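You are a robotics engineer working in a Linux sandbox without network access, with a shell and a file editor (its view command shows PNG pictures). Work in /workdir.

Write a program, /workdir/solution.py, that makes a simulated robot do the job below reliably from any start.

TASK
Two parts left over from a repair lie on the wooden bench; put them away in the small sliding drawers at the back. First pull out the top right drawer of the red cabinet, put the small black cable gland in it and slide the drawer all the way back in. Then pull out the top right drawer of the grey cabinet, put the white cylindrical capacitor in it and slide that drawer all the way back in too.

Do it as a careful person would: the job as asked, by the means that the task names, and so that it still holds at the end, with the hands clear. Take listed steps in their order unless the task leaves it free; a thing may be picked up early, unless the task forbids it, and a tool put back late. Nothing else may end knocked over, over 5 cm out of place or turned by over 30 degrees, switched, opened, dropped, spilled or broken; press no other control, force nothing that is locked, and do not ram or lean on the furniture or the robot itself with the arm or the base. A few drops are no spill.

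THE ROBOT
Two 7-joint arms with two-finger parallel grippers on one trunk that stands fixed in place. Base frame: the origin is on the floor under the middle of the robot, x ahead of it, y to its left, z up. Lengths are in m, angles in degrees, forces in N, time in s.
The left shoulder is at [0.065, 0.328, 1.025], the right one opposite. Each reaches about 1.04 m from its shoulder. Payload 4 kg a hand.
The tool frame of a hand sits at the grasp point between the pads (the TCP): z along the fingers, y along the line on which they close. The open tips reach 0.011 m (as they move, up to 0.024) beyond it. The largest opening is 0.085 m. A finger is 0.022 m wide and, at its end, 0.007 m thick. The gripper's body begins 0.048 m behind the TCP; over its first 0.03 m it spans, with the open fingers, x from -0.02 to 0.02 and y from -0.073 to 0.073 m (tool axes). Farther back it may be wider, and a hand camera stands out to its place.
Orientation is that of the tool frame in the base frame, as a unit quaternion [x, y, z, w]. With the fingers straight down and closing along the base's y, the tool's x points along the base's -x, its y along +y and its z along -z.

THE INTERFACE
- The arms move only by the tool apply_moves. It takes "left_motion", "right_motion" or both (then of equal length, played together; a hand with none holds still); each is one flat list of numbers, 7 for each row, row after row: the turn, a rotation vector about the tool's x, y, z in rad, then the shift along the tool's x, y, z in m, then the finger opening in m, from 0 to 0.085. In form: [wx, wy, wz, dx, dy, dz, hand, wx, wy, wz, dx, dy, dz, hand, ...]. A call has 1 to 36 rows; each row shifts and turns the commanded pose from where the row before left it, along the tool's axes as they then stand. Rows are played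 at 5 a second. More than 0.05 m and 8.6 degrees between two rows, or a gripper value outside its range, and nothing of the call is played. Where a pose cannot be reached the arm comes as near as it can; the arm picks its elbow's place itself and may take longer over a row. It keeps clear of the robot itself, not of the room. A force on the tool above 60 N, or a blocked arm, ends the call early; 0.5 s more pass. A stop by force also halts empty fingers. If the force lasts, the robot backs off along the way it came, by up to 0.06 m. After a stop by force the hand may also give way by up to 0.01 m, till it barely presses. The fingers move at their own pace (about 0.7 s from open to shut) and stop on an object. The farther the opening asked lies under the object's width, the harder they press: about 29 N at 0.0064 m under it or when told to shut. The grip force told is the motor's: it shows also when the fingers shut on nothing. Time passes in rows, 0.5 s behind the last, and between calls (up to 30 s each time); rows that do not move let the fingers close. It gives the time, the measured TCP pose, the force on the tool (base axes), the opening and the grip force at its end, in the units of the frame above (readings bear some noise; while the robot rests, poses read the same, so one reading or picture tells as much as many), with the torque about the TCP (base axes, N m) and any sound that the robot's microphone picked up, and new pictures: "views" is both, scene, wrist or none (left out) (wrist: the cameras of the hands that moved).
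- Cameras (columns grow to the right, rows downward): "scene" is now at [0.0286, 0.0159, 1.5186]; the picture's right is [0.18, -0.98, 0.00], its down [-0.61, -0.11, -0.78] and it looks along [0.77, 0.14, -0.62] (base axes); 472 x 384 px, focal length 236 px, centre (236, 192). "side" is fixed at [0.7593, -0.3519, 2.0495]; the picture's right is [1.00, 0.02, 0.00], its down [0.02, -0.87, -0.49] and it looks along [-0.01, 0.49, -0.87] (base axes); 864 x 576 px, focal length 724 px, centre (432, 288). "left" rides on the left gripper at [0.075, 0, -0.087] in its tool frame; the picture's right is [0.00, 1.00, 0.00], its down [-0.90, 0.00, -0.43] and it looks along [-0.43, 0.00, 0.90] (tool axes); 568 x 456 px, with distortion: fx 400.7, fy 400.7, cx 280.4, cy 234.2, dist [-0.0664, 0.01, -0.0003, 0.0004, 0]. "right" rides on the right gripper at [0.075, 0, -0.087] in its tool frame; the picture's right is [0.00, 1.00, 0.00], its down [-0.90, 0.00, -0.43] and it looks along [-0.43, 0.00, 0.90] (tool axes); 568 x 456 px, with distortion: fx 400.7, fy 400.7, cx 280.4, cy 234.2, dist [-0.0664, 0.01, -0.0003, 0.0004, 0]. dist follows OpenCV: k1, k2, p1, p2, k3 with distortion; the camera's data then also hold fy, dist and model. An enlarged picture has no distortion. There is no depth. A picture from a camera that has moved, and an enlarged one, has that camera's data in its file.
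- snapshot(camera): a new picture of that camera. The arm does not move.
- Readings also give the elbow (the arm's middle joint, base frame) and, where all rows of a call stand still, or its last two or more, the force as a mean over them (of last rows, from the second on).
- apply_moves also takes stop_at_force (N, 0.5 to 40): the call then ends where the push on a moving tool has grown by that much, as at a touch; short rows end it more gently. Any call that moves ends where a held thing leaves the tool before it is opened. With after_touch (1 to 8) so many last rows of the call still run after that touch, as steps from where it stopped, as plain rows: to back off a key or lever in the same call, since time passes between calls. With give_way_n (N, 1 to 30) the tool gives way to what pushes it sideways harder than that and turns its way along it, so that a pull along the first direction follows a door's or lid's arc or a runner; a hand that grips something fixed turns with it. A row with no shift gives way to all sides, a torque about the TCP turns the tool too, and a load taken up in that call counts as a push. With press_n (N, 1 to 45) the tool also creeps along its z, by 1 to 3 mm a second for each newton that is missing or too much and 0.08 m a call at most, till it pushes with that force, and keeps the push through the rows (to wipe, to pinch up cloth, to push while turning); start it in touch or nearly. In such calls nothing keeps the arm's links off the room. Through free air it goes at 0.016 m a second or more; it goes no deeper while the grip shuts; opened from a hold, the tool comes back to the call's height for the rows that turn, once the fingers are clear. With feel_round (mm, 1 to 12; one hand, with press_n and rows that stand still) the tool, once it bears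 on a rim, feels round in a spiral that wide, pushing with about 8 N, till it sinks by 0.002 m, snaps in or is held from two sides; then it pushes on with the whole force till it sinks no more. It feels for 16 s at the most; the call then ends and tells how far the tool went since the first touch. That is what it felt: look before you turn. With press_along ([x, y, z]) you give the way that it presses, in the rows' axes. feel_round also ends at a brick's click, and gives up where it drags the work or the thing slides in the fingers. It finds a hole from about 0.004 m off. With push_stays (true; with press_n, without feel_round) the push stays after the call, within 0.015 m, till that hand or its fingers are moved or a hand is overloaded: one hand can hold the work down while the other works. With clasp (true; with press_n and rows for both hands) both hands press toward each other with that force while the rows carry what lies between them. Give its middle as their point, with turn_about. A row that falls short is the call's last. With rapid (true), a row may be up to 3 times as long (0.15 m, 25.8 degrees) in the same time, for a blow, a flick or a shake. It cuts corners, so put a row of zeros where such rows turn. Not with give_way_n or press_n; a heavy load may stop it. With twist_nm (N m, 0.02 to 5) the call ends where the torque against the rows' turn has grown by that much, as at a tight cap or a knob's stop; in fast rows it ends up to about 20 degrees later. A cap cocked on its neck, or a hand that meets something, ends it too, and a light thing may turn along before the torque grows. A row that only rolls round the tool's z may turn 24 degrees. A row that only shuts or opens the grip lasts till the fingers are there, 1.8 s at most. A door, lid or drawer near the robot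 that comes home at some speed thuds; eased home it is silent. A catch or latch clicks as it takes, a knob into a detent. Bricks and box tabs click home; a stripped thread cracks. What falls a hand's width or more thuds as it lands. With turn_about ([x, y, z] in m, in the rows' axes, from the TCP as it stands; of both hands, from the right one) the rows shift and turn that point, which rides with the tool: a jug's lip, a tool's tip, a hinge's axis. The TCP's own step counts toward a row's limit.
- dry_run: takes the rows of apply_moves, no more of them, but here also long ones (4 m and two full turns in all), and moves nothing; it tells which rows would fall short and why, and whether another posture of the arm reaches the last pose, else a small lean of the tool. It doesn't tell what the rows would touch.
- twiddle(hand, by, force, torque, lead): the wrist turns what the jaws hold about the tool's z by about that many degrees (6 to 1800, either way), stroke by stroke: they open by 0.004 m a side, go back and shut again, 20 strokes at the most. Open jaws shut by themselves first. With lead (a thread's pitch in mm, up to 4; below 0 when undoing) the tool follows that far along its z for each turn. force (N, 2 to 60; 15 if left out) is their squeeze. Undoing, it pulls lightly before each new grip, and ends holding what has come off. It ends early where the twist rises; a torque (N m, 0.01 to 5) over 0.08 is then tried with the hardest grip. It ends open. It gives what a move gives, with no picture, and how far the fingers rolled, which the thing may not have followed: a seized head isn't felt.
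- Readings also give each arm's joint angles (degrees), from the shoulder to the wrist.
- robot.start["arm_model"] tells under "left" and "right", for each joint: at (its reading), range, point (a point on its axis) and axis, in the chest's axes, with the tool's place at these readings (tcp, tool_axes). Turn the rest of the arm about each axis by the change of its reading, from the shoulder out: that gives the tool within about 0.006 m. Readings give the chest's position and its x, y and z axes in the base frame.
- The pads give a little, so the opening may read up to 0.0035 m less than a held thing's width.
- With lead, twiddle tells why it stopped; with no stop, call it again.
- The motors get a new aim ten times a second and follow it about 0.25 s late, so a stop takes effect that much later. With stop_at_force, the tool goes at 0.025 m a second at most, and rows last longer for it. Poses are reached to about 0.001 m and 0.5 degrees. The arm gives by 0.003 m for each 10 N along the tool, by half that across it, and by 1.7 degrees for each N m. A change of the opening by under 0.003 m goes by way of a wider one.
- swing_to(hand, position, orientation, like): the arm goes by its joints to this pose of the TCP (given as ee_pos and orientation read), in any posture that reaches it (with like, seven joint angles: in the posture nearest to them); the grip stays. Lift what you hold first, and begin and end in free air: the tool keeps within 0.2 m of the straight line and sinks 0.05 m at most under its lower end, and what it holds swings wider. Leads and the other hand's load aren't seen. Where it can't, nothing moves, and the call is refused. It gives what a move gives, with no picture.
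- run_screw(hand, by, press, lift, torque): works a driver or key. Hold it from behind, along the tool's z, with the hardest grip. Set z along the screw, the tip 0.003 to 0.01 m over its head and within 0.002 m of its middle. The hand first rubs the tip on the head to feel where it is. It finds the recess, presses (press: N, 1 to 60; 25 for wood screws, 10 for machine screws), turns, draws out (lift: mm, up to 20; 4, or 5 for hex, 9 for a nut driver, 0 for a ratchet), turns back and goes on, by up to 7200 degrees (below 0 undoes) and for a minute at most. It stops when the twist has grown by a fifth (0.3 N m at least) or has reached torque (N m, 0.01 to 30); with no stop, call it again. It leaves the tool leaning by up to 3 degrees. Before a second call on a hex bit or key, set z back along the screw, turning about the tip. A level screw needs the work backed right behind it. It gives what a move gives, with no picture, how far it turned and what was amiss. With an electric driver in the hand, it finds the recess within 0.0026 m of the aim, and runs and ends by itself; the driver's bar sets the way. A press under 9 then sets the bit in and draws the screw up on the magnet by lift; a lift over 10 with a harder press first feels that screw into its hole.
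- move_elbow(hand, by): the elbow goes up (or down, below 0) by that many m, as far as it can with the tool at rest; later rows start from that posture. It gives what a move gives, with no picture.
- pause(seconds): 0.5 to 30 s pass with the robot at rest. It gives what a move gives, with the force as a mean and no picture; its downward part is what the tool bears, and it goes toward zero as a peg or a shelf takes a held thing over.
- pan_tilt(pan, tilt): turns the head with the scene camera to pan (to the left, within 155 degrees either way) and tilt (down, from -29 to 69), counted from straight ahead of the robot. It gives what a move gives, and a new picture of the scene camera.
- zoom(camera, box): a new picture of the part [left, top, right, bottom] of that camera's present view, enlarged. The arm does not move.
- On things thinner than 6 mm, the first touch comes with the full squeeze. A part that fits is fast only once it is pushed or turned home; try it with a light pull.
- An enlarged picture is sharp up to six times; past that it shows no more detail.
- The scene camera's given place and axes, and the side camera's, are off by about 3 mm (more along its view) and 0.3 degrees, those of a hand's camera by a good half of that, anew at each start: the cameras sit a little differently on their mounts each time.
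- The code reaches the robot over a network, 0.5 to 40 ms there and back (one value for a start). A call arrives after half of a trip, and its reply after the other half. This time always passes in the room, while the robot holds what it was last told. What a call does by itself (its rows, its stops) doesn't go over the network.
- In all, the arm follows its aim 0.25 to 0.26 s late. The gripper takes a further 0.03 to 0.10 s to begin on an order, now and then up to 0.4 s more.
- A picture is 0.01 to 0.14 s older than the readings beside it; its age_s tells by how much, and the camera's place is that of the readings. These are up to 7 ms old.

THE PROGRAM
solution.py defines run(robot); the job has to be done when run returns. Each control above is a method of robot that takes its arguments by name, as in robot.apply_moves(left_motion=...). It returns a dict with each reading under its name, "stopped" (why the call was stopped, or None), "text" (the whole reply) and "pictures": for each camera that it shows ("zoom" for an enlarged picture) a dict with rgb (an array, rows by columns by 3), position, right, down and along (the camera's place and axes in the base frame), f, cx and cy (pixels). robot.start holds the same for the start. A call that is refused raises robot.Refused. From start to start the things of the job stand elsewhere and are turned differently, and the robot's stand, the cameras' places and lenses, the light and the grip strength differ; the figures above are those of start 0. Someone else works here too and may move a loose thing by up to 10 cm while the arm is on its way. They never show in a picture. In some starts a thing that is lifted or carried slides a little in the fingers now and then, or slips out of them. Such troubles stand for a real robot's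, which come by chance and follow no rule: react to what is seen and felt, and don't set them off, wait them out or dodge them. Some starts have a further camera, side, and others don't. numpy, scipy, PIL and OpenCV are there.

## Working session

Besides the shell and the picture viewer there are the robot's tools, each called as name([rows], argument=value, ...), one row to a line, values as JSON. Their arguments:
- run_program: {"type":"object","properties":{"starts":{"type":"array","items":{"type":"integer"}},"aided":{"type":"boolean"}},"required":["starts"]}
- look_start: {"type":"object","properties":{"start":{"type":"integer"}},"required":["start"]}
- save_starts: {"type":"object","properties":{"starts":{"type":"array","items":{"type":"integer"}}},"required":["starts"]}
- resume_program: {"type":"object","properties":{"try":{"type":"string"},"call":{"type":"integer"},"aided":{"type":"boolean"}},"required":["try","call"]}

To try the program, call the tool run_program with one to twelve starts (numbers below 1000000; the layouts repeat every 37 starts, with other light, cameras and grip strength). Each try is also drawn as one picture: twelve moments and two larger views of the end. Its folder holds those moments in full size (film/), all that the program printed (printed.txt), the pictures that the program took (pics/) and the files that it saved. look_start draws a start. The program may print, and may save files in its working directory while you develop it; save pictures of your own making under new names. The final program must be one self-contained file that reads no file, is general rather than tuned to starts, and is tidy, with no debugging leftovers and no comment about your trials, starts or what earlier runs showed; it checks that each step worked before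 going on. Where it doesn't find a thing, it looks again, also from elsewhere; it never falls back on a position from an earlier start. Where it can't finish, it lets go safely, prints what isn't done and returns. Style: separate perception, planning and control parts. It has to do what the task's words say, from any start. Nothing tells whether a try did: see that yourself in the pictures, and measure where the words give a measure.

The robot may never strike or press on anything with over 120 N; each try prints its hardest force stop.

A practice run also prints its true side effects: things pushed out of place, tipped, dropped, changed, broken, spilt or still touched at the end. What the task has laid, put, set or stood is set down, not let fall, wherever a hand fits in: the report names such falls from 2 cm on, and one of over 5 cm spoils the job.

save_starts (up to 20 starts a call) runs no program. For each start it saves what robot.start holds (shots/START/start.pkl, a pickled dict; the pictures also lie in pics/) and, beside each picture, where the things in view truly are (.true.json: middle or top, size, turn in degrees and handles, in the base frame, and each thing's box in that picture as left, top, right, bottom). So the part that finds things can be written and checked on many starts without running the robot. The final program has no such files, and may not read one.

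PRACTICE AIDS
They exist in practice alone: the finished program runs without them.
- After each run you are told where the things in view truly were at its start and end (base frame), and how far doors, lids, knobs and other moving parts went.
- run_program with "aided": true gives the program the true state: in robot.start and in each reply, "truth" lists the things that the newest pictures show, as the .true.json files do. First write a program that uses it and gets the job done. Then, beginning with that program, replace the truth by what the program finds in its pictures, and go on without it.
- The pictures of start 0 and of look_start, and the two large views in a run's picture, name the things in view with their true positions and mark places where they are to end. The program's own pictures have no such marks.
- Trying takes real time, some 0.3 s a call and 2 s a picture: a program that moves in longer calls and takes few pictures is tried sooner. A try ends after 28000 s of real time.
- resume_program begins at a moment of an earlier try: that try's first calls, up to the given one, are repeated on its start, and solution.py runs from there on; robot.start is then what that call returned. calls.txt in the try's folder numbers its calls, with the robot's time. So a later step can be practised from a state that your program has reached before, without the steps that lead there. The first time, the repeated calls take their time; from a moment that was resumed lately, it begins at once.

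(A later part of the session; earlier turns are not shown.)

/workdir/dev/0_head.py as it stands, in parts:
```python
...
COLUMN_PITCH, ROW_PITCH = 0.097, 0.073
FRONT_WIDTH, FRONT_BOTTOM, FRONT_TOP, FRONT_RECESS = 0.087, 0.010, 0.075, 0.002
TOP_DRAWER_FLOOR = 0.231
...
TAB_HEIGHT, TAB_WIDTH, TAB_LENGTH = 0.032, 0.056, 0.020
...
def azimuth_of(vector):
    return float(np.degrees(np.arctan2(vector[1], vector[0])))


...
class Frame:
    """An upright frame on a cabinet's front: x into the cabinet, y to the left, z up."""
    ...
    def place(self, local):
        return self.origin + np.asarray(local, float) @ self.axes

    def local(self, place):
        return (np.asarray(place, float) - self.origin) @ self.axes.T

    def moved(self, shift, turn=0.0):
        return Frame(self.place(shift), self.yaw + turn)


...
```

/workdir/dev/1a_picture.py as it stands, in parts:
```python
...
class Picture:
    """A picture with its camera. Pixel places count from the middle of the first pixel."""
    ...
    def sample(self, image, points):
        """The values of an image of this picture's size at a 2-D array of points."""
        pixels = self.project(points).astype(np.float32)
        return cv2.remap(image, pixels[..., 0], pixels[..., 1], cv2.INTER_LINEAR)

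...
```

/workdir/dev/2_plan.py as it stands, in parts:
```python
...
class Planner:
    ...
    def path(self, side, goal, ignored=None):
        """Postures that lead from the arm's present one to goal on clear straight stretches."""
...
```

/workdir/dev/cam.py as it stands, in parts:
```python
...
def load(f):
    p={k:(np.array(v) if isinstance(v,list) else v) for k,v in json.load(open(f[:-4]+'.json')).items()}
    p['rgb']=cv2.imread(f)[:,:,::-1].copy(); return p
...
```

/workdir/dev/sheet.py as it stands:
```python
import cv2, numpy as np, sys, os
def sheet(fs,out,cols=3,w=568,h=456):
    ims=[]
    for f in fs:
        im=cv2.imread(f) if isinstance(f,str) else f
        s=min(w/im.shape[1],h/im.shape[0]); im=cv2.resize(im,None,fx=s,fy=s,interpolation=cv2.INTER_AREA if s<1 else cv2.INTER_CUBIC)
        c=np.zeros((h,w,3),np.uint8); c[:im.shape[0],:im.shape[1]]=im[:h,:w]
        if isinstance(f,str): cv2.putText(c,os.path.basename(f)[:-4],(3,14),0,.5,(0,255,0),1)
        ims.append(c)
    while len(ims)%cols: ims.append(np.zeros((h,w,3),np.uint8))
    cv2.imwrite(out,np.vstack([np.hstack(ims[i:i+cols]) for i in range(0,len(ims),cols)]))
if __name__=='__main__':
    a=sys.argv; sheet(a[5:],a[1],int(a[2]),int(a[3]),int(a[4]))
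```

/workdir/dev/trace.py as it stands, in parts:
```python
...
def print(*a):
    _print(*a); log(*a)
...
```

```bash
cd /workdir; ls runs/006_start0/pics runs/007_start17/pics | grep png | tr '\n' ' '; echo; python3 dev/sheet.py /tmp/a.png 4 472 384 $(ls runs/007_start17/pics/*.png | head -24); cat runs/007_start17/trace.txt | cut -c1-220 | head -120; ls runs/007_start17; cat shots/17/pics/000_scene.true.json | head -c 5000
```

```text
000_left.png 000_right.png 000_scene.png 000_side.png 017_scene.png 018_zoom.png 019_zoom.png 020_scene.png 021_zoom.png 022_zoom.png 023_zoom.png 024_zoom.png 031_right.png 051_right.png 056_right.png 065_right.png 075_right.png 087_right.png 092_scene.png 097_left.png 114_left.png 119_left.png 127_left.png 137_left.png 147_left.png 000_left.png 000_right.png 000_scene.png 000_side.png 016_scene.png 017_zoom.png 018_zoom.png 019_scene.png 020_zoom.png 021_zoom.png 022_zoom.png 023_zoom.png 030_right.png 050_right.png 055_right.png 064_right.png 075_right.png 087_right.png 092_scene.png 097_left.png 114_left.png 120_left.png 130_left.png 139_left.png 150_left.png 
1 3s _traced<line l [0.3732 0.3356 1.219 ] F [0.2, 1.3, 0.2] gap 0.0852 q [-115  -17  -82   72  -18  110 -153]   
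2 6s _traced<line r [ 0.3733 -0.3359  1.2198] F [-0.6, -0.8, 0.4] gap 0.0854 q [109 -24  71  75  25 112 150]   
3 8s _traced<swing l [0.3643 0.512  1.2555] F [0.2, -0.4, 0.1] gap 0.0852 q [-116   -8  -71   71   -8   96 -119] like d2  
4 11s _traced<swing l [0.2829 0.6881 1.2819] F [-0.1, 0.9, -0.4] gap 0.0852 q [-115   -2  -54   70   -1   83  -82] like d6  
5 13s _traced<swing l [0.1387 0.8317 1.2879] F [0.1, 0.1, -0.1] gap 0.0852 q [-120    5  -42   70    5   69  -44] like d6  
6 16s _traced<swing l [-0.0442  0.9213  1.2747] F [-0.2, -0.2, -0.4] gap 0.0852 q [-126   13  -35   69   13   56   -8] like d2  
7 18s _traced<swing r [ 0.4137 -0.4533  1.2185] F [-0.6, 0.5, 0.4] gap 0.0854 q [ 91 -20  84  73  20 100 113] like d0  
8 21s _traced<swing r [ 0.3935 -0.615   1.2322] F [0.7, 0.3, -0.3] gap 0.0854 q [ 73 -16  94  71  18  89  74] like d1  
9 24s _traced<swing r [ 0.2446 -0.825   1.2374] F [0.7, -1.1, -0.2] gap 0.0854 q [ 56 -15 111  71  18  72  32] like d6  
10 27s _traced<swing r [-0.044  -0.9206  1.275 ] F [0.7, -0.8, -0.9] gap 0.0854 q [ 41 -12 133  72  14  56  -7] like d6  
11 _traced<turn_head pan_tilt {'pan': 0.8, 'tilt': 38.0}
cab red [ 0.76   -0.0095  0.85  ] 0.0
12 _traced<zoom zoom {'camera': 'scene', 'box': [162, 108, 320, 236]}
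cab grey [0.76   0.4205 0.85  ] 0.0
13 _traced<zoom zoom {'camera': 'scene', 'box': [43, 104, 208, 239]}
14 _traced<turn_head pan_tilt {'pan': 11.130172199435991, 'tilt': 42.0}
true cable gland [0.556, 0.179, 0.867] 0 -13.0
true capacitor [0.368, -0.065, 0.881] 0 68.0
15 _traced<zoom zoom {'camera': 'scene', 'box': [131, 146, 291, 276]}
16 _traced<zoom zoom {'camera': 'scene', 'box': [181, 188, 261, 253]}
17 _traced<zoom zoom {'camera': 'scene', 'box': [187, 195, 347, 325]}
18 _traced<zoom zoom {'camera': 'scene', 'box': [242, 242, 322, 307]}
19 32s _traced<swing r [ 0.2261 -0.8809  1.2915] F [-0.1, 0.8, 0.2] gap 0.0854 q [ 40  -9 100  80  26  51 -24] like d0  
20 34s _traced<swing r [ 0.4617 -0.717   1.2929] F [-0.2, 0.3, -0.1] gap 0.0854 q [ 36  -5  65  89  37  45 -41] like d1  
21 36s _traced<swing r [ 0.598  -0.4526  1.2626] F [-0.3, 0.3, 0.8] gap 0.0854 q [ 43  -3  40  98  50  40 -59] like d7  
22 39s _traced<swing r [ 0.5802 -0.1546  1.2007] F [0.0, 0.1, -0.4] gap 0.0854 q [ 54   0  19 106  61  34 -76] like d20  
23 40s _traced<grip r [ 0.5803 -0.1548  1.2007] F [0.4, 0.2, -0.2] gap 0.0784 q [ 54   0  19 106  61  34 -76]   
24 _traced<look snapshot {'camera': 'right'}
25 43s _traced<line r [ 0.6992 -0.1547  1.1113] F [-0.2, -1.0, 0.5] gap 0.0784 q [ 46  20  28 102  72  13 -90]   
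26 45s _traced<line r [ 0.7331 -0.1562  1.1118] F [0.4, -0.6, -0.7] gap 0.0784 q [ 39  23  22  96  65  13 -82]   
27 47s _traced<grip r [ 0.7328 -0.1556  1.1126] F [1.4, -1.9, 0.9] gap 0.0558 q [ 39  23  22  96  65  12 -81]   
28 48s _traced<line r [ 0.7328 -0.1556  1.1124] F [0.4, -0.1, 3.1] gap 0.0558 q [ 39  23  22  96  65  12 -81]   
29 49s _traced<line r [ 0.7329 -0.1556  1.1123] F [0.7, 0.2, 2.0] gap 0.0558 q [ 39  23  22  96  65  12 -81]   
30 50s _traced<grip r [ 0.7329 -0.1564  1.1123] F [0.1, -0.2, -0.3] gap 0.0646 q [ 37  23  20  95  63  13 -79]   
31 52s _traced<line r [ 0.7399 -0.1555  1.1125] F [-0.3, -0.4, 0.5] gap 0.0646 q [ 36  24  18  94  62  14 -77]  TOUCH 
32 53s _traced<line r [ 0.735  -0.1559  1.1122] F [0.5, 0.9, -0.3] gap 0.0646 q [ 37  23  20  95  63  13 -78]   
33 55s _traced<grip r [ 0.7351 -0.1558  1.1121] F [-0.1, 1.7, 0.3] gap 0.0557 q [ 37  23  20  95  63  13 -78]   
34 60s _traced<line r [ 0.6211 -0.1555  1.1114] F [0.7, -1.7, 0.1] gap 0.0557 q [  56   11   31  113   84   19 -103]   
35 62s _traced<line r [ 0.612  -0.1559  1.1113] F [5.7, 0.8, -0.8] gap 0.0557 q [  57   10   30  114   85   20 -104]  TOUCH 
36 64s _traced<grip r [ 0.6121 -0.1559  1.1113] F [-0.3, -1.0, 0.0] gap 0.0782 q [  57   10   30  114   85   20 -104]   
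37 65s _traced<line r [ 0.5868 -0.1553  1.1116] F [0.3, 0.7, -0.5] gap 0.0782 q [  59    7   29  118   86   24 -106]   
38 67s _traced<line r [ 0.5784 -0.1563  1.2002] F [-0.2, -0.6, 0.8] gap 0.0782 q [ 59   0  25 107  60  34 -74]   
39 _traced<look snapshot {'camera': 'right'}
40 72s _traced<swing r [0.6332 0.0512 1.2209] F [0.3, 0.2, 0.2] gap 0.0782 q [ 53  19   8  84  60  35 -83] like d1  
41 74s _traced<swing r [0.5485 0.1771 0.9674] F [0.0, 0.9, 0.1] gap 0.0782 q [ 59  39   2  84  55  35 -83] like d2  
42 76s _traced<grip r [0.5482 0.1772 0.9672] F [-0.3, 0.1, 0.8] gap 0.0706 q [ 59  39   2  84  55  35 -83]   
43 _traced<look snapshot {'camera': 'right'}
true cable gland [0.556, 0.179, 0.867] 0 -13.0
44 77s _traced<line r [0.5466 0.1761 0.9369] F [0.3, -1.1, 0.5] gap 0.0706 q [ 61  41   5  86  58  31 -89]   
45 80s _traced<line r [0.5481 0.1765 0.8918] F [-0.4, 0.1, -0.2] gap 0.0706 q [ 64  45  10  88  62  26 -96]   
46 82s _traced<grip r [0.5481 0.1763 0.8917] F [0.4, -0.5, -0.3] gap 0.0148 q [ 64  45  10  88  62  26 -97]   
47 84s _traced<line r [0.5483 0.1771 0.9669] F [0.6, -0.8, -0.3] gap 0.0148 q [ 59  39   1  84  56  35 -84]   
48 88s _traced<swing r [0.5312 0.1085 1.2475] F [0.1, -0.1, -0.1] gap 0.0148 q [ 45  16  -9  68  26  53 -44] like d0  
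49 89s _traced<swing r [ 0.6741 -0.1552  1.2259] F [-0.8, -0.5, 0.0] gap 0.0148 q [ 22  23   0  54  13  70 -22] like d0  
50 _traced<look snapshot {'camera': 'right'}
held [-0.0237 -0.      0.0357] [ 0.7071  0.     -0.7071] [('cable gland', [0.678, -0.155, 1.2], 10)]
51 93s _traced<line r [ 0.6981 -0.1563  1.1472] F [-0.1, 0.3, 0.1] gap 0.0148 q [ 21  25   0  66  14  57 -24]   
52 97s _traced<line r [ 0.6992 -0.1557  1.1251] F [-0.7, -0.3, 0.9] gap 0.0148 q [ 21  25   1  69  14  53 -26]  TOUCH 
53 98s _traced<line r [ 0.6994 -0.1556  1.1295] F [-0.6, 0.7, -0.3] gap 0.0148 q [ 21  25   1  68  14  54 -25]   
54 99s _traced<grip r [ 0.6994 -0.1556  1.1295] F [-0.3, 0.8, -1.2] gap 0.0233 q [ 21  25   1  68  14  54 -25]   
55 102s _traced<line r [ 0.6754 -0.1557  1.2255] F [-0.7, 0.2, 0.2] gap 0.0233 q [ 22  23   0  55  13  70 -22]   
56 104s _traced<line r [ 0.5799 -0.1555  1.1997] F [-0.3, -0.8, -0.1] gap 0.0233 q [ 37   1   3 106  61  34 -75]   
57 107s _traced<grip r [ 0.5801 -0.1556  1.1996] F [-0.4, -0.1, 0.4] gap 0.0778 q [ 37   1   3 106  61  34 -75]   
58 _traced<look snapshot {'camera': 'right'}
59 108s _traced<line r [ 0.5801 -0.1557  1.1996] F [0.5, -0.1, 0.3] gap 0.0778 q [ 37   1   3 106  61  34 -75]   
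60 109s _traced<grip r [ 0.5801 -0.1557  1.1996] F [-0.6, -0.6, -0.5] gap 0.0679 q [ 37   1   3 106  61  34 -75]   
61 111s _traced<line r [ 0.5791 -0.1555  1.1116] F [-0.2, 0.4, 0.4] gap 0.0679 q [  38    6    3  118   88   29 -107]   
62 118s _traced<line r [ 0.731  -0.1555  1.1115] F [-0.2, -0.4, -0.4] gap 0.0679 q [ 28  22   7  95  75  18 -88]   
63 119s _traced<grip r [ 0.7309 -0.1556  1.1115] F [-0.1, -0.8, -0.7] gap 0.0639 q [ 28  22   7  96  75  18 -88]   
64 121s _traced<line r [ 0.7399 -0.1554  1.111 ] F [0.6, -0.7, -0.7] gap 0.0639 q [ 27  24   6  94  74  18 -86]  TOUCH ['heard: click']
65 123s _traced<line r [ 0.7053 -0.1552  1.1117] F [-0.2, -0.3, 0.0] gap 0.0639 q [ 31  20   9 100  79  19 -93]   
66 125s _traced<line r [ 0.5782 -0.1554  1.2011] F [-0.5, 0.3, -0.5] gap 0.0639 q [ 35   1   0 106  61  35 -75]   
67 _traced<look snapshot {'camera': 'right'}
68 128s _traced<swing r [ 0.5655 -0.5386  1.2945] F [1.0, -0.1, -0.6] gap 0.0639 q [ 26  -4  31  94  47  41 -54] like d8  
69 130s _traced<swing r [ 0.3122 -0.8328  1.3165] F [-0.4, 0.0, 0.0] gap 0.0639 q [ 30 -10  76  83  35  49 -33] like d3  
70 133s _traced<swing r [-0.0439 -0.9213  1.2747] F [0.4, -1.3, 0.5] gap 0.0639 q [ 29 -17 111  72  28  58 -16] like d3  
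71 _traced<turn_head pan_tilt {'pan': 11.130172199435991, 'tilt': 42.0}
true capacitor [0.368, -0.065, 0.881] 0 68.0
72 137s _traced<swing l [0.4195 0.7684 1.1742] F [-0.6, -0.7, -0.9] gap 0.0852 q [-99  16 -69  90  43  48 -38] like d4  
73 140s _traced<swing l [0.5797 0.2758 1.2008] F [-0.1, -0.5, -0.1] gap 0.0852 q [ -74   24 -112  111   80   44  -74] like d1  
74 142s _traced<grip l [0.5797 0.2759 1.2008] F [-0.6, 0.3, -0.2] gap 0.0784 q [ -74   24 -112  111   80   44  -74]   
75 _traced<look snapshot {'camera': 'left'}
76 144s _traced<line l [0.6999 0.2759 1.112 ] F [0.1, -1.0, -0.1] gap 0.0784 q [-41  34 -74 105 103  40 -89]   
77 146s _traced<line l [0.7329 0.2747 1.1114] F [0.5, -0.3, 0.5] gap 0.0784 q [-37  37 -72 100 103  41 -84]   
78 148s _traced<grip l [0.7329 0.2745 1.1113] F [0.2, -3.0, -0.4] gap 0.0555 q [-37  37 -72 100 103  41 -84]   
79 149s _traced<line l [0.7329 0.2745 1.1112] F [0.8, -0.4, 0.2] gap 0.0555 q [-37  37 -72 100 103  41 -84]   
80 150s _traced<line l [0.733  0.2745 1.1111] F [-0.4, 1.4, 0.9] gap 0.0555 q [-37  37 -72 100 103  41 -84]   
81 152s _traced<grip l [0.7327 0.2757 1.1121] F [0.8, -0.4, 0.6] gap 0.0642 q [-37  37 -72  99 102  42 -84]   
82 154s _traced<line l [0.7401 0.275  1.1121] F [-0.7, 0.3, -0.4] gap 0.0642 q [-36  38 -71  98 102  41 -84]  TOUCH 
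83 155s _traced<line l [0.7359 0.2751 1.1122] F [-0.1, -0.3, -1.0] gap 0.0642 q [-36  37 -71  99 102  41 -84]   
84 156s _traced<grip l [0.7361 0.2744 1.1121] F [-0.3, -1.3, -0.1] gap 0.0554 q [-36  37 -71  99 102  41 -84]   
85 162s _traced<line l [0.6206 0.2746 1.1112] F [0.5, -5.1, -0.8] gap 0.0554 q [-53  25 -83 118 104  38 -98]   
86 163s _traced<line l [0.613  0.2745 1.111 ] F [1.2, -4.7, -0.1] gap 0.0554 q [-54  24 -84 119 104  37 -99]  TOUCH 
87 165s _traced<grip l [0.6131 0.2745 1.111 ] F [-0.2, -0.6, 0.0] gap 0.0785 q [-54  24 -84 119 104  37 -99]   
88 166s _traced<line l [0.587  0.2735 1.1112] F [-0.7, 0.4, 0.2] gap 0.0785 q [ -61   21  -90  122  103   36 -101]   
89 168s _traced<line l [0.5787 0.2751 1.2003] F [0.5, -0.5, -0.5] gap 0.0785 q [ -76   22 -112  111   79   42  -73]   
90 _traced<look snapshot {'camera': 'left'}
91 172s _traced<swing l [0.5228 0.0912 1.2044] F [1.0, 0.1, -0.7] gap 0.0785 q [-41  10 -91  97  51  50 -92] like d4  
92 174s _traced<swing l [0.4724 0.0255 1.0864] F [0.8, 0.5, -0.4] gap 0.0785 q [ -10   22  -66   91   30   58 -104] like d2  
93 176s _traced<swing l [ 0.3687 -0.0637  0.9833] F [-0.4, 0.5, -0.4] gap 0.0785 q [  16   33  -44   85    9   64 -117] like d2  
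94 177s _traced<grip l [ 0.3687 -0.0637  0.9833] F [-0.5, -0.1, 0.0] gap 0.0704 q [  16   33  -44   85   10   64 -117]   
95 _traced<look snapshot {'camera': 'left'}
true capacitor [0.368, -0.065, 0.881] 0 68.0
96 179s _traced<line l [ 0.3689 -0.0638  0.9529] F [0.2, 0.2, 0.8] gap 0.0704 q [  17   35  -42   88   10   59 -117]   
97 181s _traced<line l [ 0.3696 -0.0628  0.9086] F [0.4, 0.4, 0.6] gap 0.0704 q [  18   38  -40   92   12   52 -117]   
98 183s _traced<grip l [ 0.3697 -0.0627  0.9085] F [0.1, 0.3, 0.7] gap 0.0295 q [  18   38  -40   92   12   52 -117]   
99 185s _traced<line l [ 0.3689 -0.0624  0.9842] F [-0.4, -0.3, -0.6] gap 0.0295 q [  17   32  -43   85    9   64 -117]   
100 188s _traced<swing l [0.5531 0.0529 1.1202] F [-0.1, 0.1, 0.2] gap 0.0295 q [  2  22 -39  74  15  64 -81] like d2  
101 191s _traced<swing l [0.6335 0.241  1.2982] F [0.4, 0.1, 0.3] gap 0.0295 q [-12  12 -33  64  20  65 -44] like d3  
102 193s _traced<swing l [0.6597 0.2749 1.2262] F [-0.4, -0.2, 0.6] gap 0.0295 q [-11  18 -29  64  18  66 -16] like d1  
103 _traced<look snapshot {'camera': 'left'}
held [0.0136 0.     0.0569] [-0.2588  0.     -0.9659] [('capacitor', [0.679, 0.275, 1.206], 50)]
104 197s _traced<line l [0.6836 0.274  1.1458] F [0.5, -0.2, -1.8] gap 0.0295 q [-10  21 -27  74  20  53 -19]   
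105 200s _traced<line l [0.6841 0.2741 1.1318] F [0.0, 0.7, 0.6] gap 0.0295 q [-10  21 -26  77  21  50 -20]  TOUCH 
106 201s _traced<line l [0.6837 0.2751 1.1332] F [-0.6, -0.5, 0.1] gap 0.0295 q [-10  21 -26  77  21  50 -20]   
107 202s _traced<grip l [0.6839 0.274  1.1334] F [0.4, 0.1, -0.1] gap 0.0372 q [-10  21 -26  77  21  50 -20]   
108 206s _traced<line l [0.6594 0.2747 1.2271] F [-0.4, -0.9, 0.5] gap 0.0372 q [-10  18 -27  64  17  66 -16]   
109 207s _traced<line l [0.5799 0.2736 1.201 ] F [0.6, 0.3, 0.3] gap 0.0372 q [-19  -6 -28 111  23  16 -29]   
110 209s _traced<grip l [0.5799 0.2736 1.2009] F [0.6, 0.3, 0.1] gap 0.0789 q [-19  -6 -28 111  23  16 -29]   
111 _traced<look snapshot {'camera': 'left'}
calls.txt
film
film.png
pics
printed.txt
solution.py
trace.txt
{"time_s": 0.0, "things": [{"name": "third top right small parts cabinet drawer", "centre": [0.835, -0.155, 1.098], "handles": [[0.752, -0.155, 1.113]], "moves": "slides", "axis": [-1.0, 0.0, 0.0], "now": 0.0, "shut_open": [0.0, 0.125], "box": [268, 134, 293, 149]}, {"name": "cable gland", "centre": [0.556, 0.179, 0.867], "size": [0.021, 0.024, 0.034], "yaw": -13.0, "tilt": 0, "foot_top_z": [0.85, 0.884], "box": [190, 219, 196, 228]}, {"name": "third top right small parts cabinet drawer inside", "top": [0.837, -0.155, 1.081], "size": [0.083, 0.145], "yaw": -90.0}, {"name": "second top right small parts cabinet drawer", "centre": [0.835, 0.275, 1.098], "handles": [[0.752, 0.275, 1.113]], "moves": "slides", "axis": [-1.0, 0.0, 0.0], "now": 0.0, "shut_open": [0.0, 0.125], "box": [156, 133, 182, 148]}, {"name": "capacitor", "centre": [0.368, -0.065, 0.881], "size": [0.029, 0.03, 0.063], "yaw": 68.0, "tilt": 0, "foot_top_z": [0.85, 0.913], "box": [253, 260, 264, 276]}, {"name": "returned pump", "centre": [0.391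, -0.304, 0.991], "size": [0.086, 0.144, 0.28], "yaw": -69.0, "tilt": 1, "foot_top_z": [0.85, 1.132], "box": [314, 197, 369, 287]}, {"name": "returned pump", "centre": [0.358, -0.447, 0.99], "size": [0.086, 0.141, 0.28], "yaw": -105.0, "tilt": 0, "foot_top_z": [0.85, 1.13], "box": [362, 218, 438, 299]}, {"name": "safety goggles", "centre": [0.6, -0.35, 0.887], "size": [0.164, 0.159, 0.076], "yaw": -80.0, "tilt": 1, "foot_top_z": [0.849, 0.926], "box": [304, 202, 349, 234]}, {"name": "ear defenders", "centre": [0.63, 0.511, 0.891], "size": [0.126, 0.191, 0.082], "yaw": -90.0, "tilt": 0, "foot_top_z": [0.85, 0.932], "handles": [[0.72, 0.511, 0.867]], "box": [89, 190, 135, 224]}, {"name": "oil can", "centre": [0.55, -0.57, 0.943], "size": [0.186, 0.078, 0.186], "yaw": -90.0, "tilt": 0, "foot_top_z": [0.85, 1.036], "handles": [[0.55, -0.661, 0.91]], "box": [382, 199, 416, 234]}, {"name": "wire brush", "centre": [0.37, 0.7, 0.87], "size": [0.266, 0.03, 0.04], "yaw": -5.0, "tilt": 0, "foot_top_z": [0.85, 0.89], "handles": [[0.294, 0.707, 0.883]], "box": [0, 230, 58, 292]}]}
```

View /tmp/a.png

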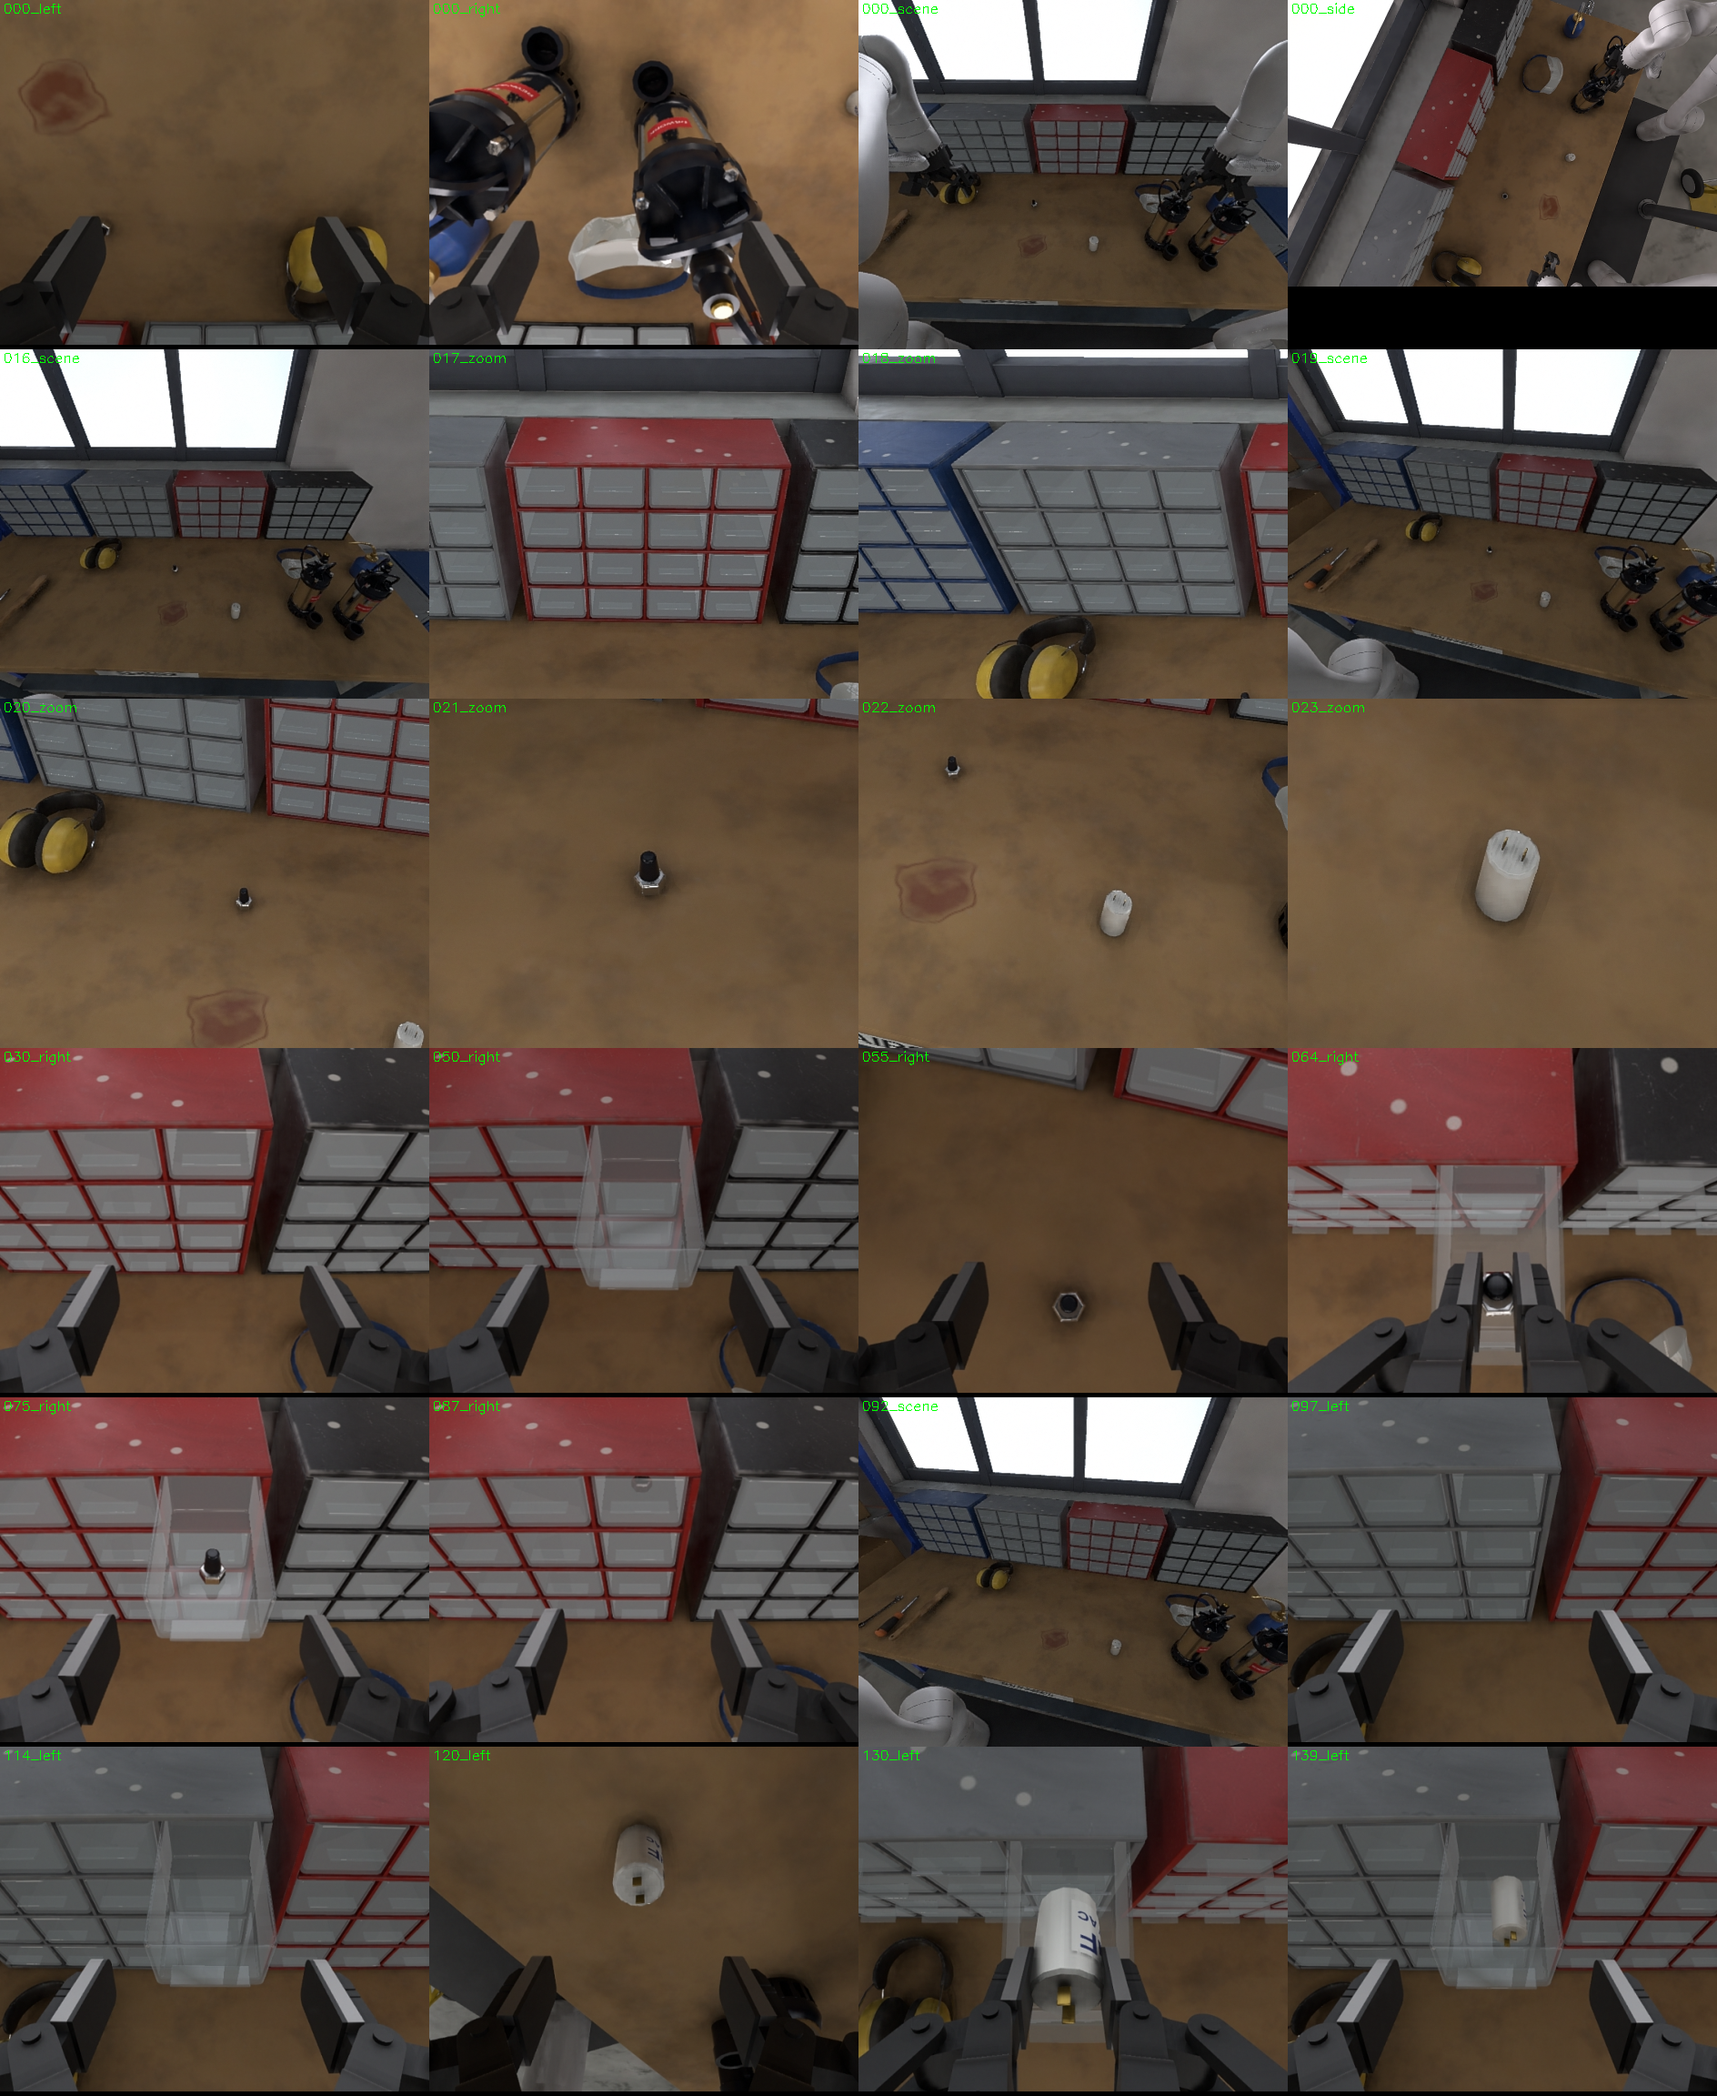

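```bash
cd /workdir/dev; cat > ds.py <<'EOF'
import json, glob, re, os, sys
exec(open('/workdir/dev/0_head.py').read()+open('/workdir/dev/1a_picture.py').read())
np.set_printoptions(precision=4, suppress=True, linewidth=180)
from sheet import sheet
def pic(f):
    d=json.load(open(f[:-4]+'.json')); d['rgb']=cv2.imread(f)[:,:,::-1]; p=Picture(d); p.name=f; return p
def truth(i):
    T={}
    for f in sorted(glob.glob(f'/workdir/shots/{i%37}/pics/000_*.true.json')):
        for t in json.load(open(f))['things']: T.setdefault(t['name'],t)
    return T
def cabs(i):
    T=truth(i); C={}
    for k,n in (('red','third'),('grey','second')):
        t=T[n+' top right small parts cabinet drawer']; yaw=azimuth_of(-np.array(t['axis']))
        C[k]=Frame(np.array(t['handles'][0]),yaw).moved((0.008,1.5*COLUMN_PITCH,-TAB_HEIGHT-TOP_DRAWER_FLOOR))
    return C
RUNS={0:'/workdir/runs/006_start0',**{i:f'/workdir/runs/007_start{i}' for i in (4,8,17,18,22)}}
def pics(run,kind): return [f for f in sorted(glob.glob(f'{run}/pics/*.png')) if re.search(kind,os.path.basename(f)) and not os.path.basename(f).startswith('000')]
def bgr(a): return np.clip(a,0,255).astype(np.uint8)[:,:,::-1].copy()
EOF
cat > t1.py <<'EOF'
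from ds import *
ims=[]
for i,r in RUNS.items():
    C=cabs(i); z=pics(r,'zoom')
    for k,f in zip(('red','grey'),z):
        p=pic(f); Y,Z=np.meshgrid(np.arange(.24,-.24,-.001),np.arange(.34,-.03,-.001))
        im=bgr(p.sample(p.rgb,C[k].place(np.stack([0*Y+FRONT_RECESS,Y,Z],-1)))*1.3)
        for c in (-1.5,1.5):
            for row in (0,3):
                for y in (-1,1):
                    for zz in (FRONT_BOTTOM,FRONT_TOP):
                        cv2.circle(im,(int(round(240-1000*(c*COLUMN_PITCH+y*FRONT_WIDTH/2))),int(round(340-1000*(row*ROW_PITCH+zz)))),1,(0,255,0),-1)
        ims.append(im)
sheet(ims,'/tmp/a.png',4,480,370)
EOF
python3 t1.py
```

```text
(no output)
```

View /tmp/a.png

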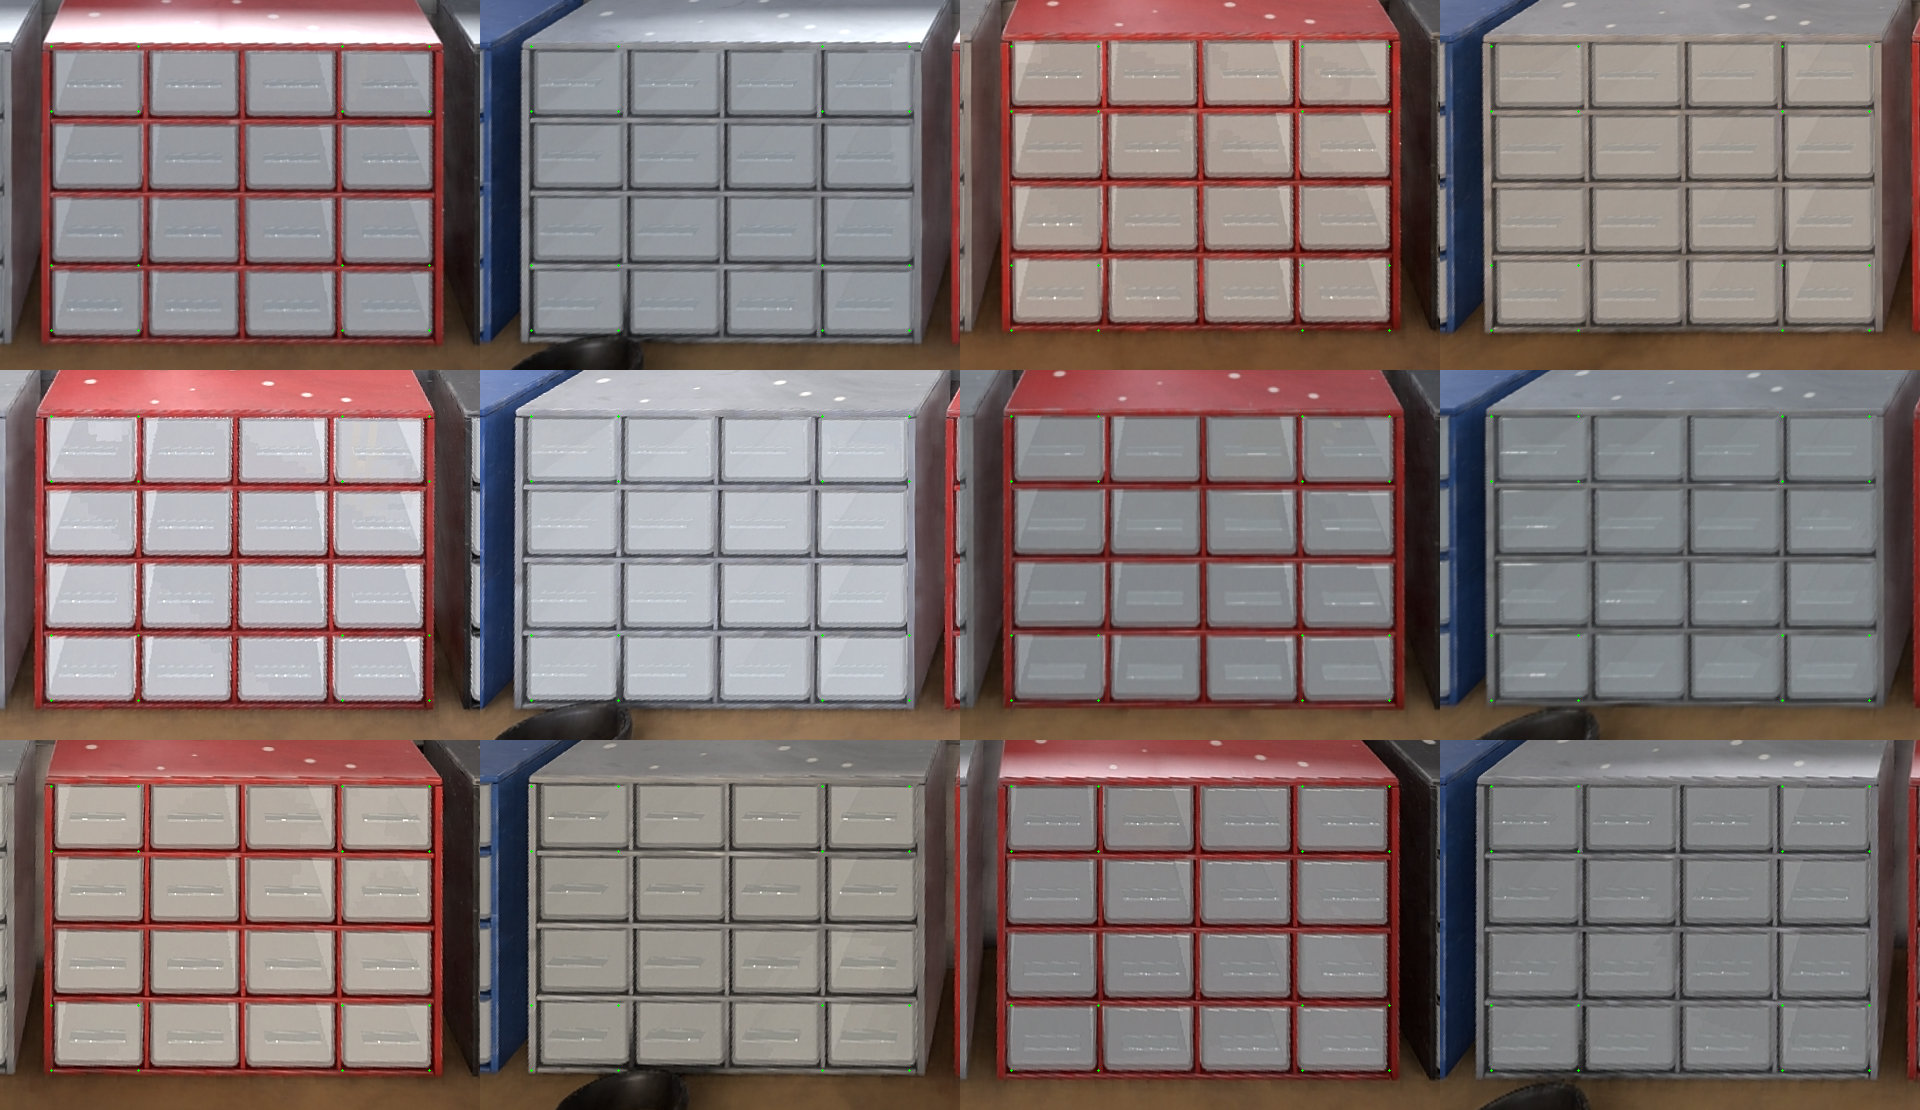

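```bash
cd /workdir/dev; cat > t2.py <<'EOF'
from ds import *
ims=[]
for i,r in RUNS.items():
    s=pics(r,'scene')
    ims+= [bgr(pic(f).rgb*1.3) for f in (r+'/pics/000_scene.png',s[0],s[1])]
sheet(ims,'/tmp/a.png',3,590,480)
import pickle
for i in [0,1]+list(range(3,27)):
    C=cabs(i)['red']; T=truth(i); s=pickle.load(open(f'/workdir/shots/{i}/start.pkl','rb'))
    print(i,'yaw %.0f'%C.yaw,'robot',C.local([0,0,0])[:2].round(2),'gland',C.local(T['cable gland']['centre'])[:2].round(2) if 'cable gland' in T else None,'cap',C.local(T['capacitor']['centre'])[:2].round(2) if 'capacitor' in T else None, s['head pan, tilt'], s['pictures']['scene']['f'], list(s['pictures']))
EOF
python3 t2.py
```

```text
0 yaw 0 robot [-0.96  0.01] gland [-0.34  0.23] cap [-0.4  -0.01] [10.6, 38.3] 236.4 ['scene', 'right', 'left', 'side']
1 yaw 0 robot [-0.71  0.06] gland [-0.21  0.07] cap [-0.49 -0.03] [3.5, 50.7] 219.2 ['scene', 'right', 'left', 'side']
3 yaw 0 robot [-0.91  0.06] gland [-0.4  0.2] cap [-0.22 -0.05] [-3.7, 38.5] 235.5 ['scene', 'right', 'left', 'side']
4 yaw -45 robot [-0.91  0.06] gland [-0.38  0.23] cap [-0.46 -0.04] [-33.2, 42.1] 176.9 ['scene', 'right', 'left', 'side']
5 yaw 0 robot [-0.81 -0.04] gland [-0.28  0.11] cap [-0.43 -0.04] [3.3, 39.6] 223.3 ['scene', 'right', 'left', 'side']
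6 yaw -45 robot [-0.96  0.06] gland [-0.34  0.16] cap [-0.36 -0.12] [-37.3, 42.2] 187.5 ['scene', 'right', 'left', 'side']
7 yaw 0 robot [-0.76  0.11] gland [-0.3  0.1] cap [-0.26  0.02] [-5.8, 37.4] 224.6 ['scene', 'right', 'left', 'side']
8 yaw -45 robot [-0.96  0.01] gland [-0.5   0.12] cap [-0.36  0.03] [-28.7, 36.9] 189.6 ['scene', 'right', 'left', 'side']
9 yaw 0 robot [-0.76  0.11] gland [-0.36  0.22] cap [-0.45  0.  ] [1.5, 48.1] 213.3 ['scene', 'right', 'left', 'side']
10 yaw 0 robot [-0.91  0.06] gland [-0.34  0.17] cap [-0.4  -0.11] [4.9, 33.4] 217.9 ['scene', 'right', 'left', 'side']
11 yaw 0 robot [-0.91  0.06] gland [-0.43  0.08] cap [-0.28 -0.09] [-0.1, 38.4] 214.2 ['scene', 'right', 'left', 'side']
12 yaw 0 robot [-0.76  0.11] gland [-0.43  0.22] cap [-0.36 -0.04] [-1.9, 45.0] 211.6 ['scene', 'right', 'left', 'side']
13 yaw 0 robot [-0.91  0.11] gland [-0.33  0.2 ] cap [-0.24 -0.  ] [3.6, 34.4] 186.8 ['scene', 'right', 'left', 'side']
14 yaw 0 robot [-0.86  0.11] gland [-0.42  0.22] cap [-0.26 -0.06] [6.1, 39.6] 176.1 ['scene', 'right', 'left', 'side']
15 yaw 45 robot [-0.91  0.06] gland [-0.32  0.13] cap [-0.3  -0.06] [52.7, 35.3] 202.1 ['scene', 'right', 'left', 'side']
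16 yaw 0 robot [-0.91  0.11] gland [-0.4   0.24] cap [-0.42 -0.13] [-3.3, 33.2] 229.8 ['scene', 'right', 'left', 'side']
17 yaw 0 robot [-0.76  0.01] gland [-0.2   0.19] cap [-0.39 -0.06] [0.8, 42.1] 211.9 ['scene', 'right', 'left', 'side']
18 yaw 45 robot [-0.91  0.06] gland [-0.5   0.12] cap [-0.39 -0.11] [40.3, 45.4] 182.8 ['scene', 'right', 'left', 'side']
19 yaw 45 robot [-0.91  0.11] gland [-0.3   0.14] cap [-0.39 -0.05] [43.5, 39.6] 233.1 ['scene', 'right', 'left', 'side']
20 yaw 45 robot [-0.96  0.11] gland [-0.39  0.15] cap [-0.24 -0.12] [48.9, 34.2] 205.8 ['scene', 'right', 'left', 'side']
21 yaw 0 robot [-0.91  0.11] gland [-0.26  0.14] cap [-0.21 -0.  ] [4.4, 26.3] 197.8 ['scene', 'right', 'left', 'side']
22 yaw 0 robot [-0.71  0.16] gland [-0.24  0.11] cap [-0.5  -0.02] [-7.3, 48.0] 239.0 ['scene', 'right', 'left', 'side']
23 yaw -45 robot [-0.96  0.01] gland [-0.46  0.17] cap [-0.44 -0.09] [-41.2, 41.9] 230.1 ['scene', 'right', 'left', 'side']
24 yaw 0 robot [-0.76  0.11] gland [-0.4   0.07] cap [-0.45 -0.07] [-8.2, 45.7] 217.6 ['scene', 'right', 'left', 'side']
25 yaw 0 robot [-0.71  0.06] gland [-0.36  0.09] cap [-0.37 -0.03] [0.8, 43.6] 213.5 ['scene', 'right', 'left', 'side']
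26 yaw 0 robot [-0.71  0.06] gland [-0.33  0.14] cap [-0.37 -0.01] [3.3, 40.9] 189.1 ['scene', 'right', 'left', 'side']
```

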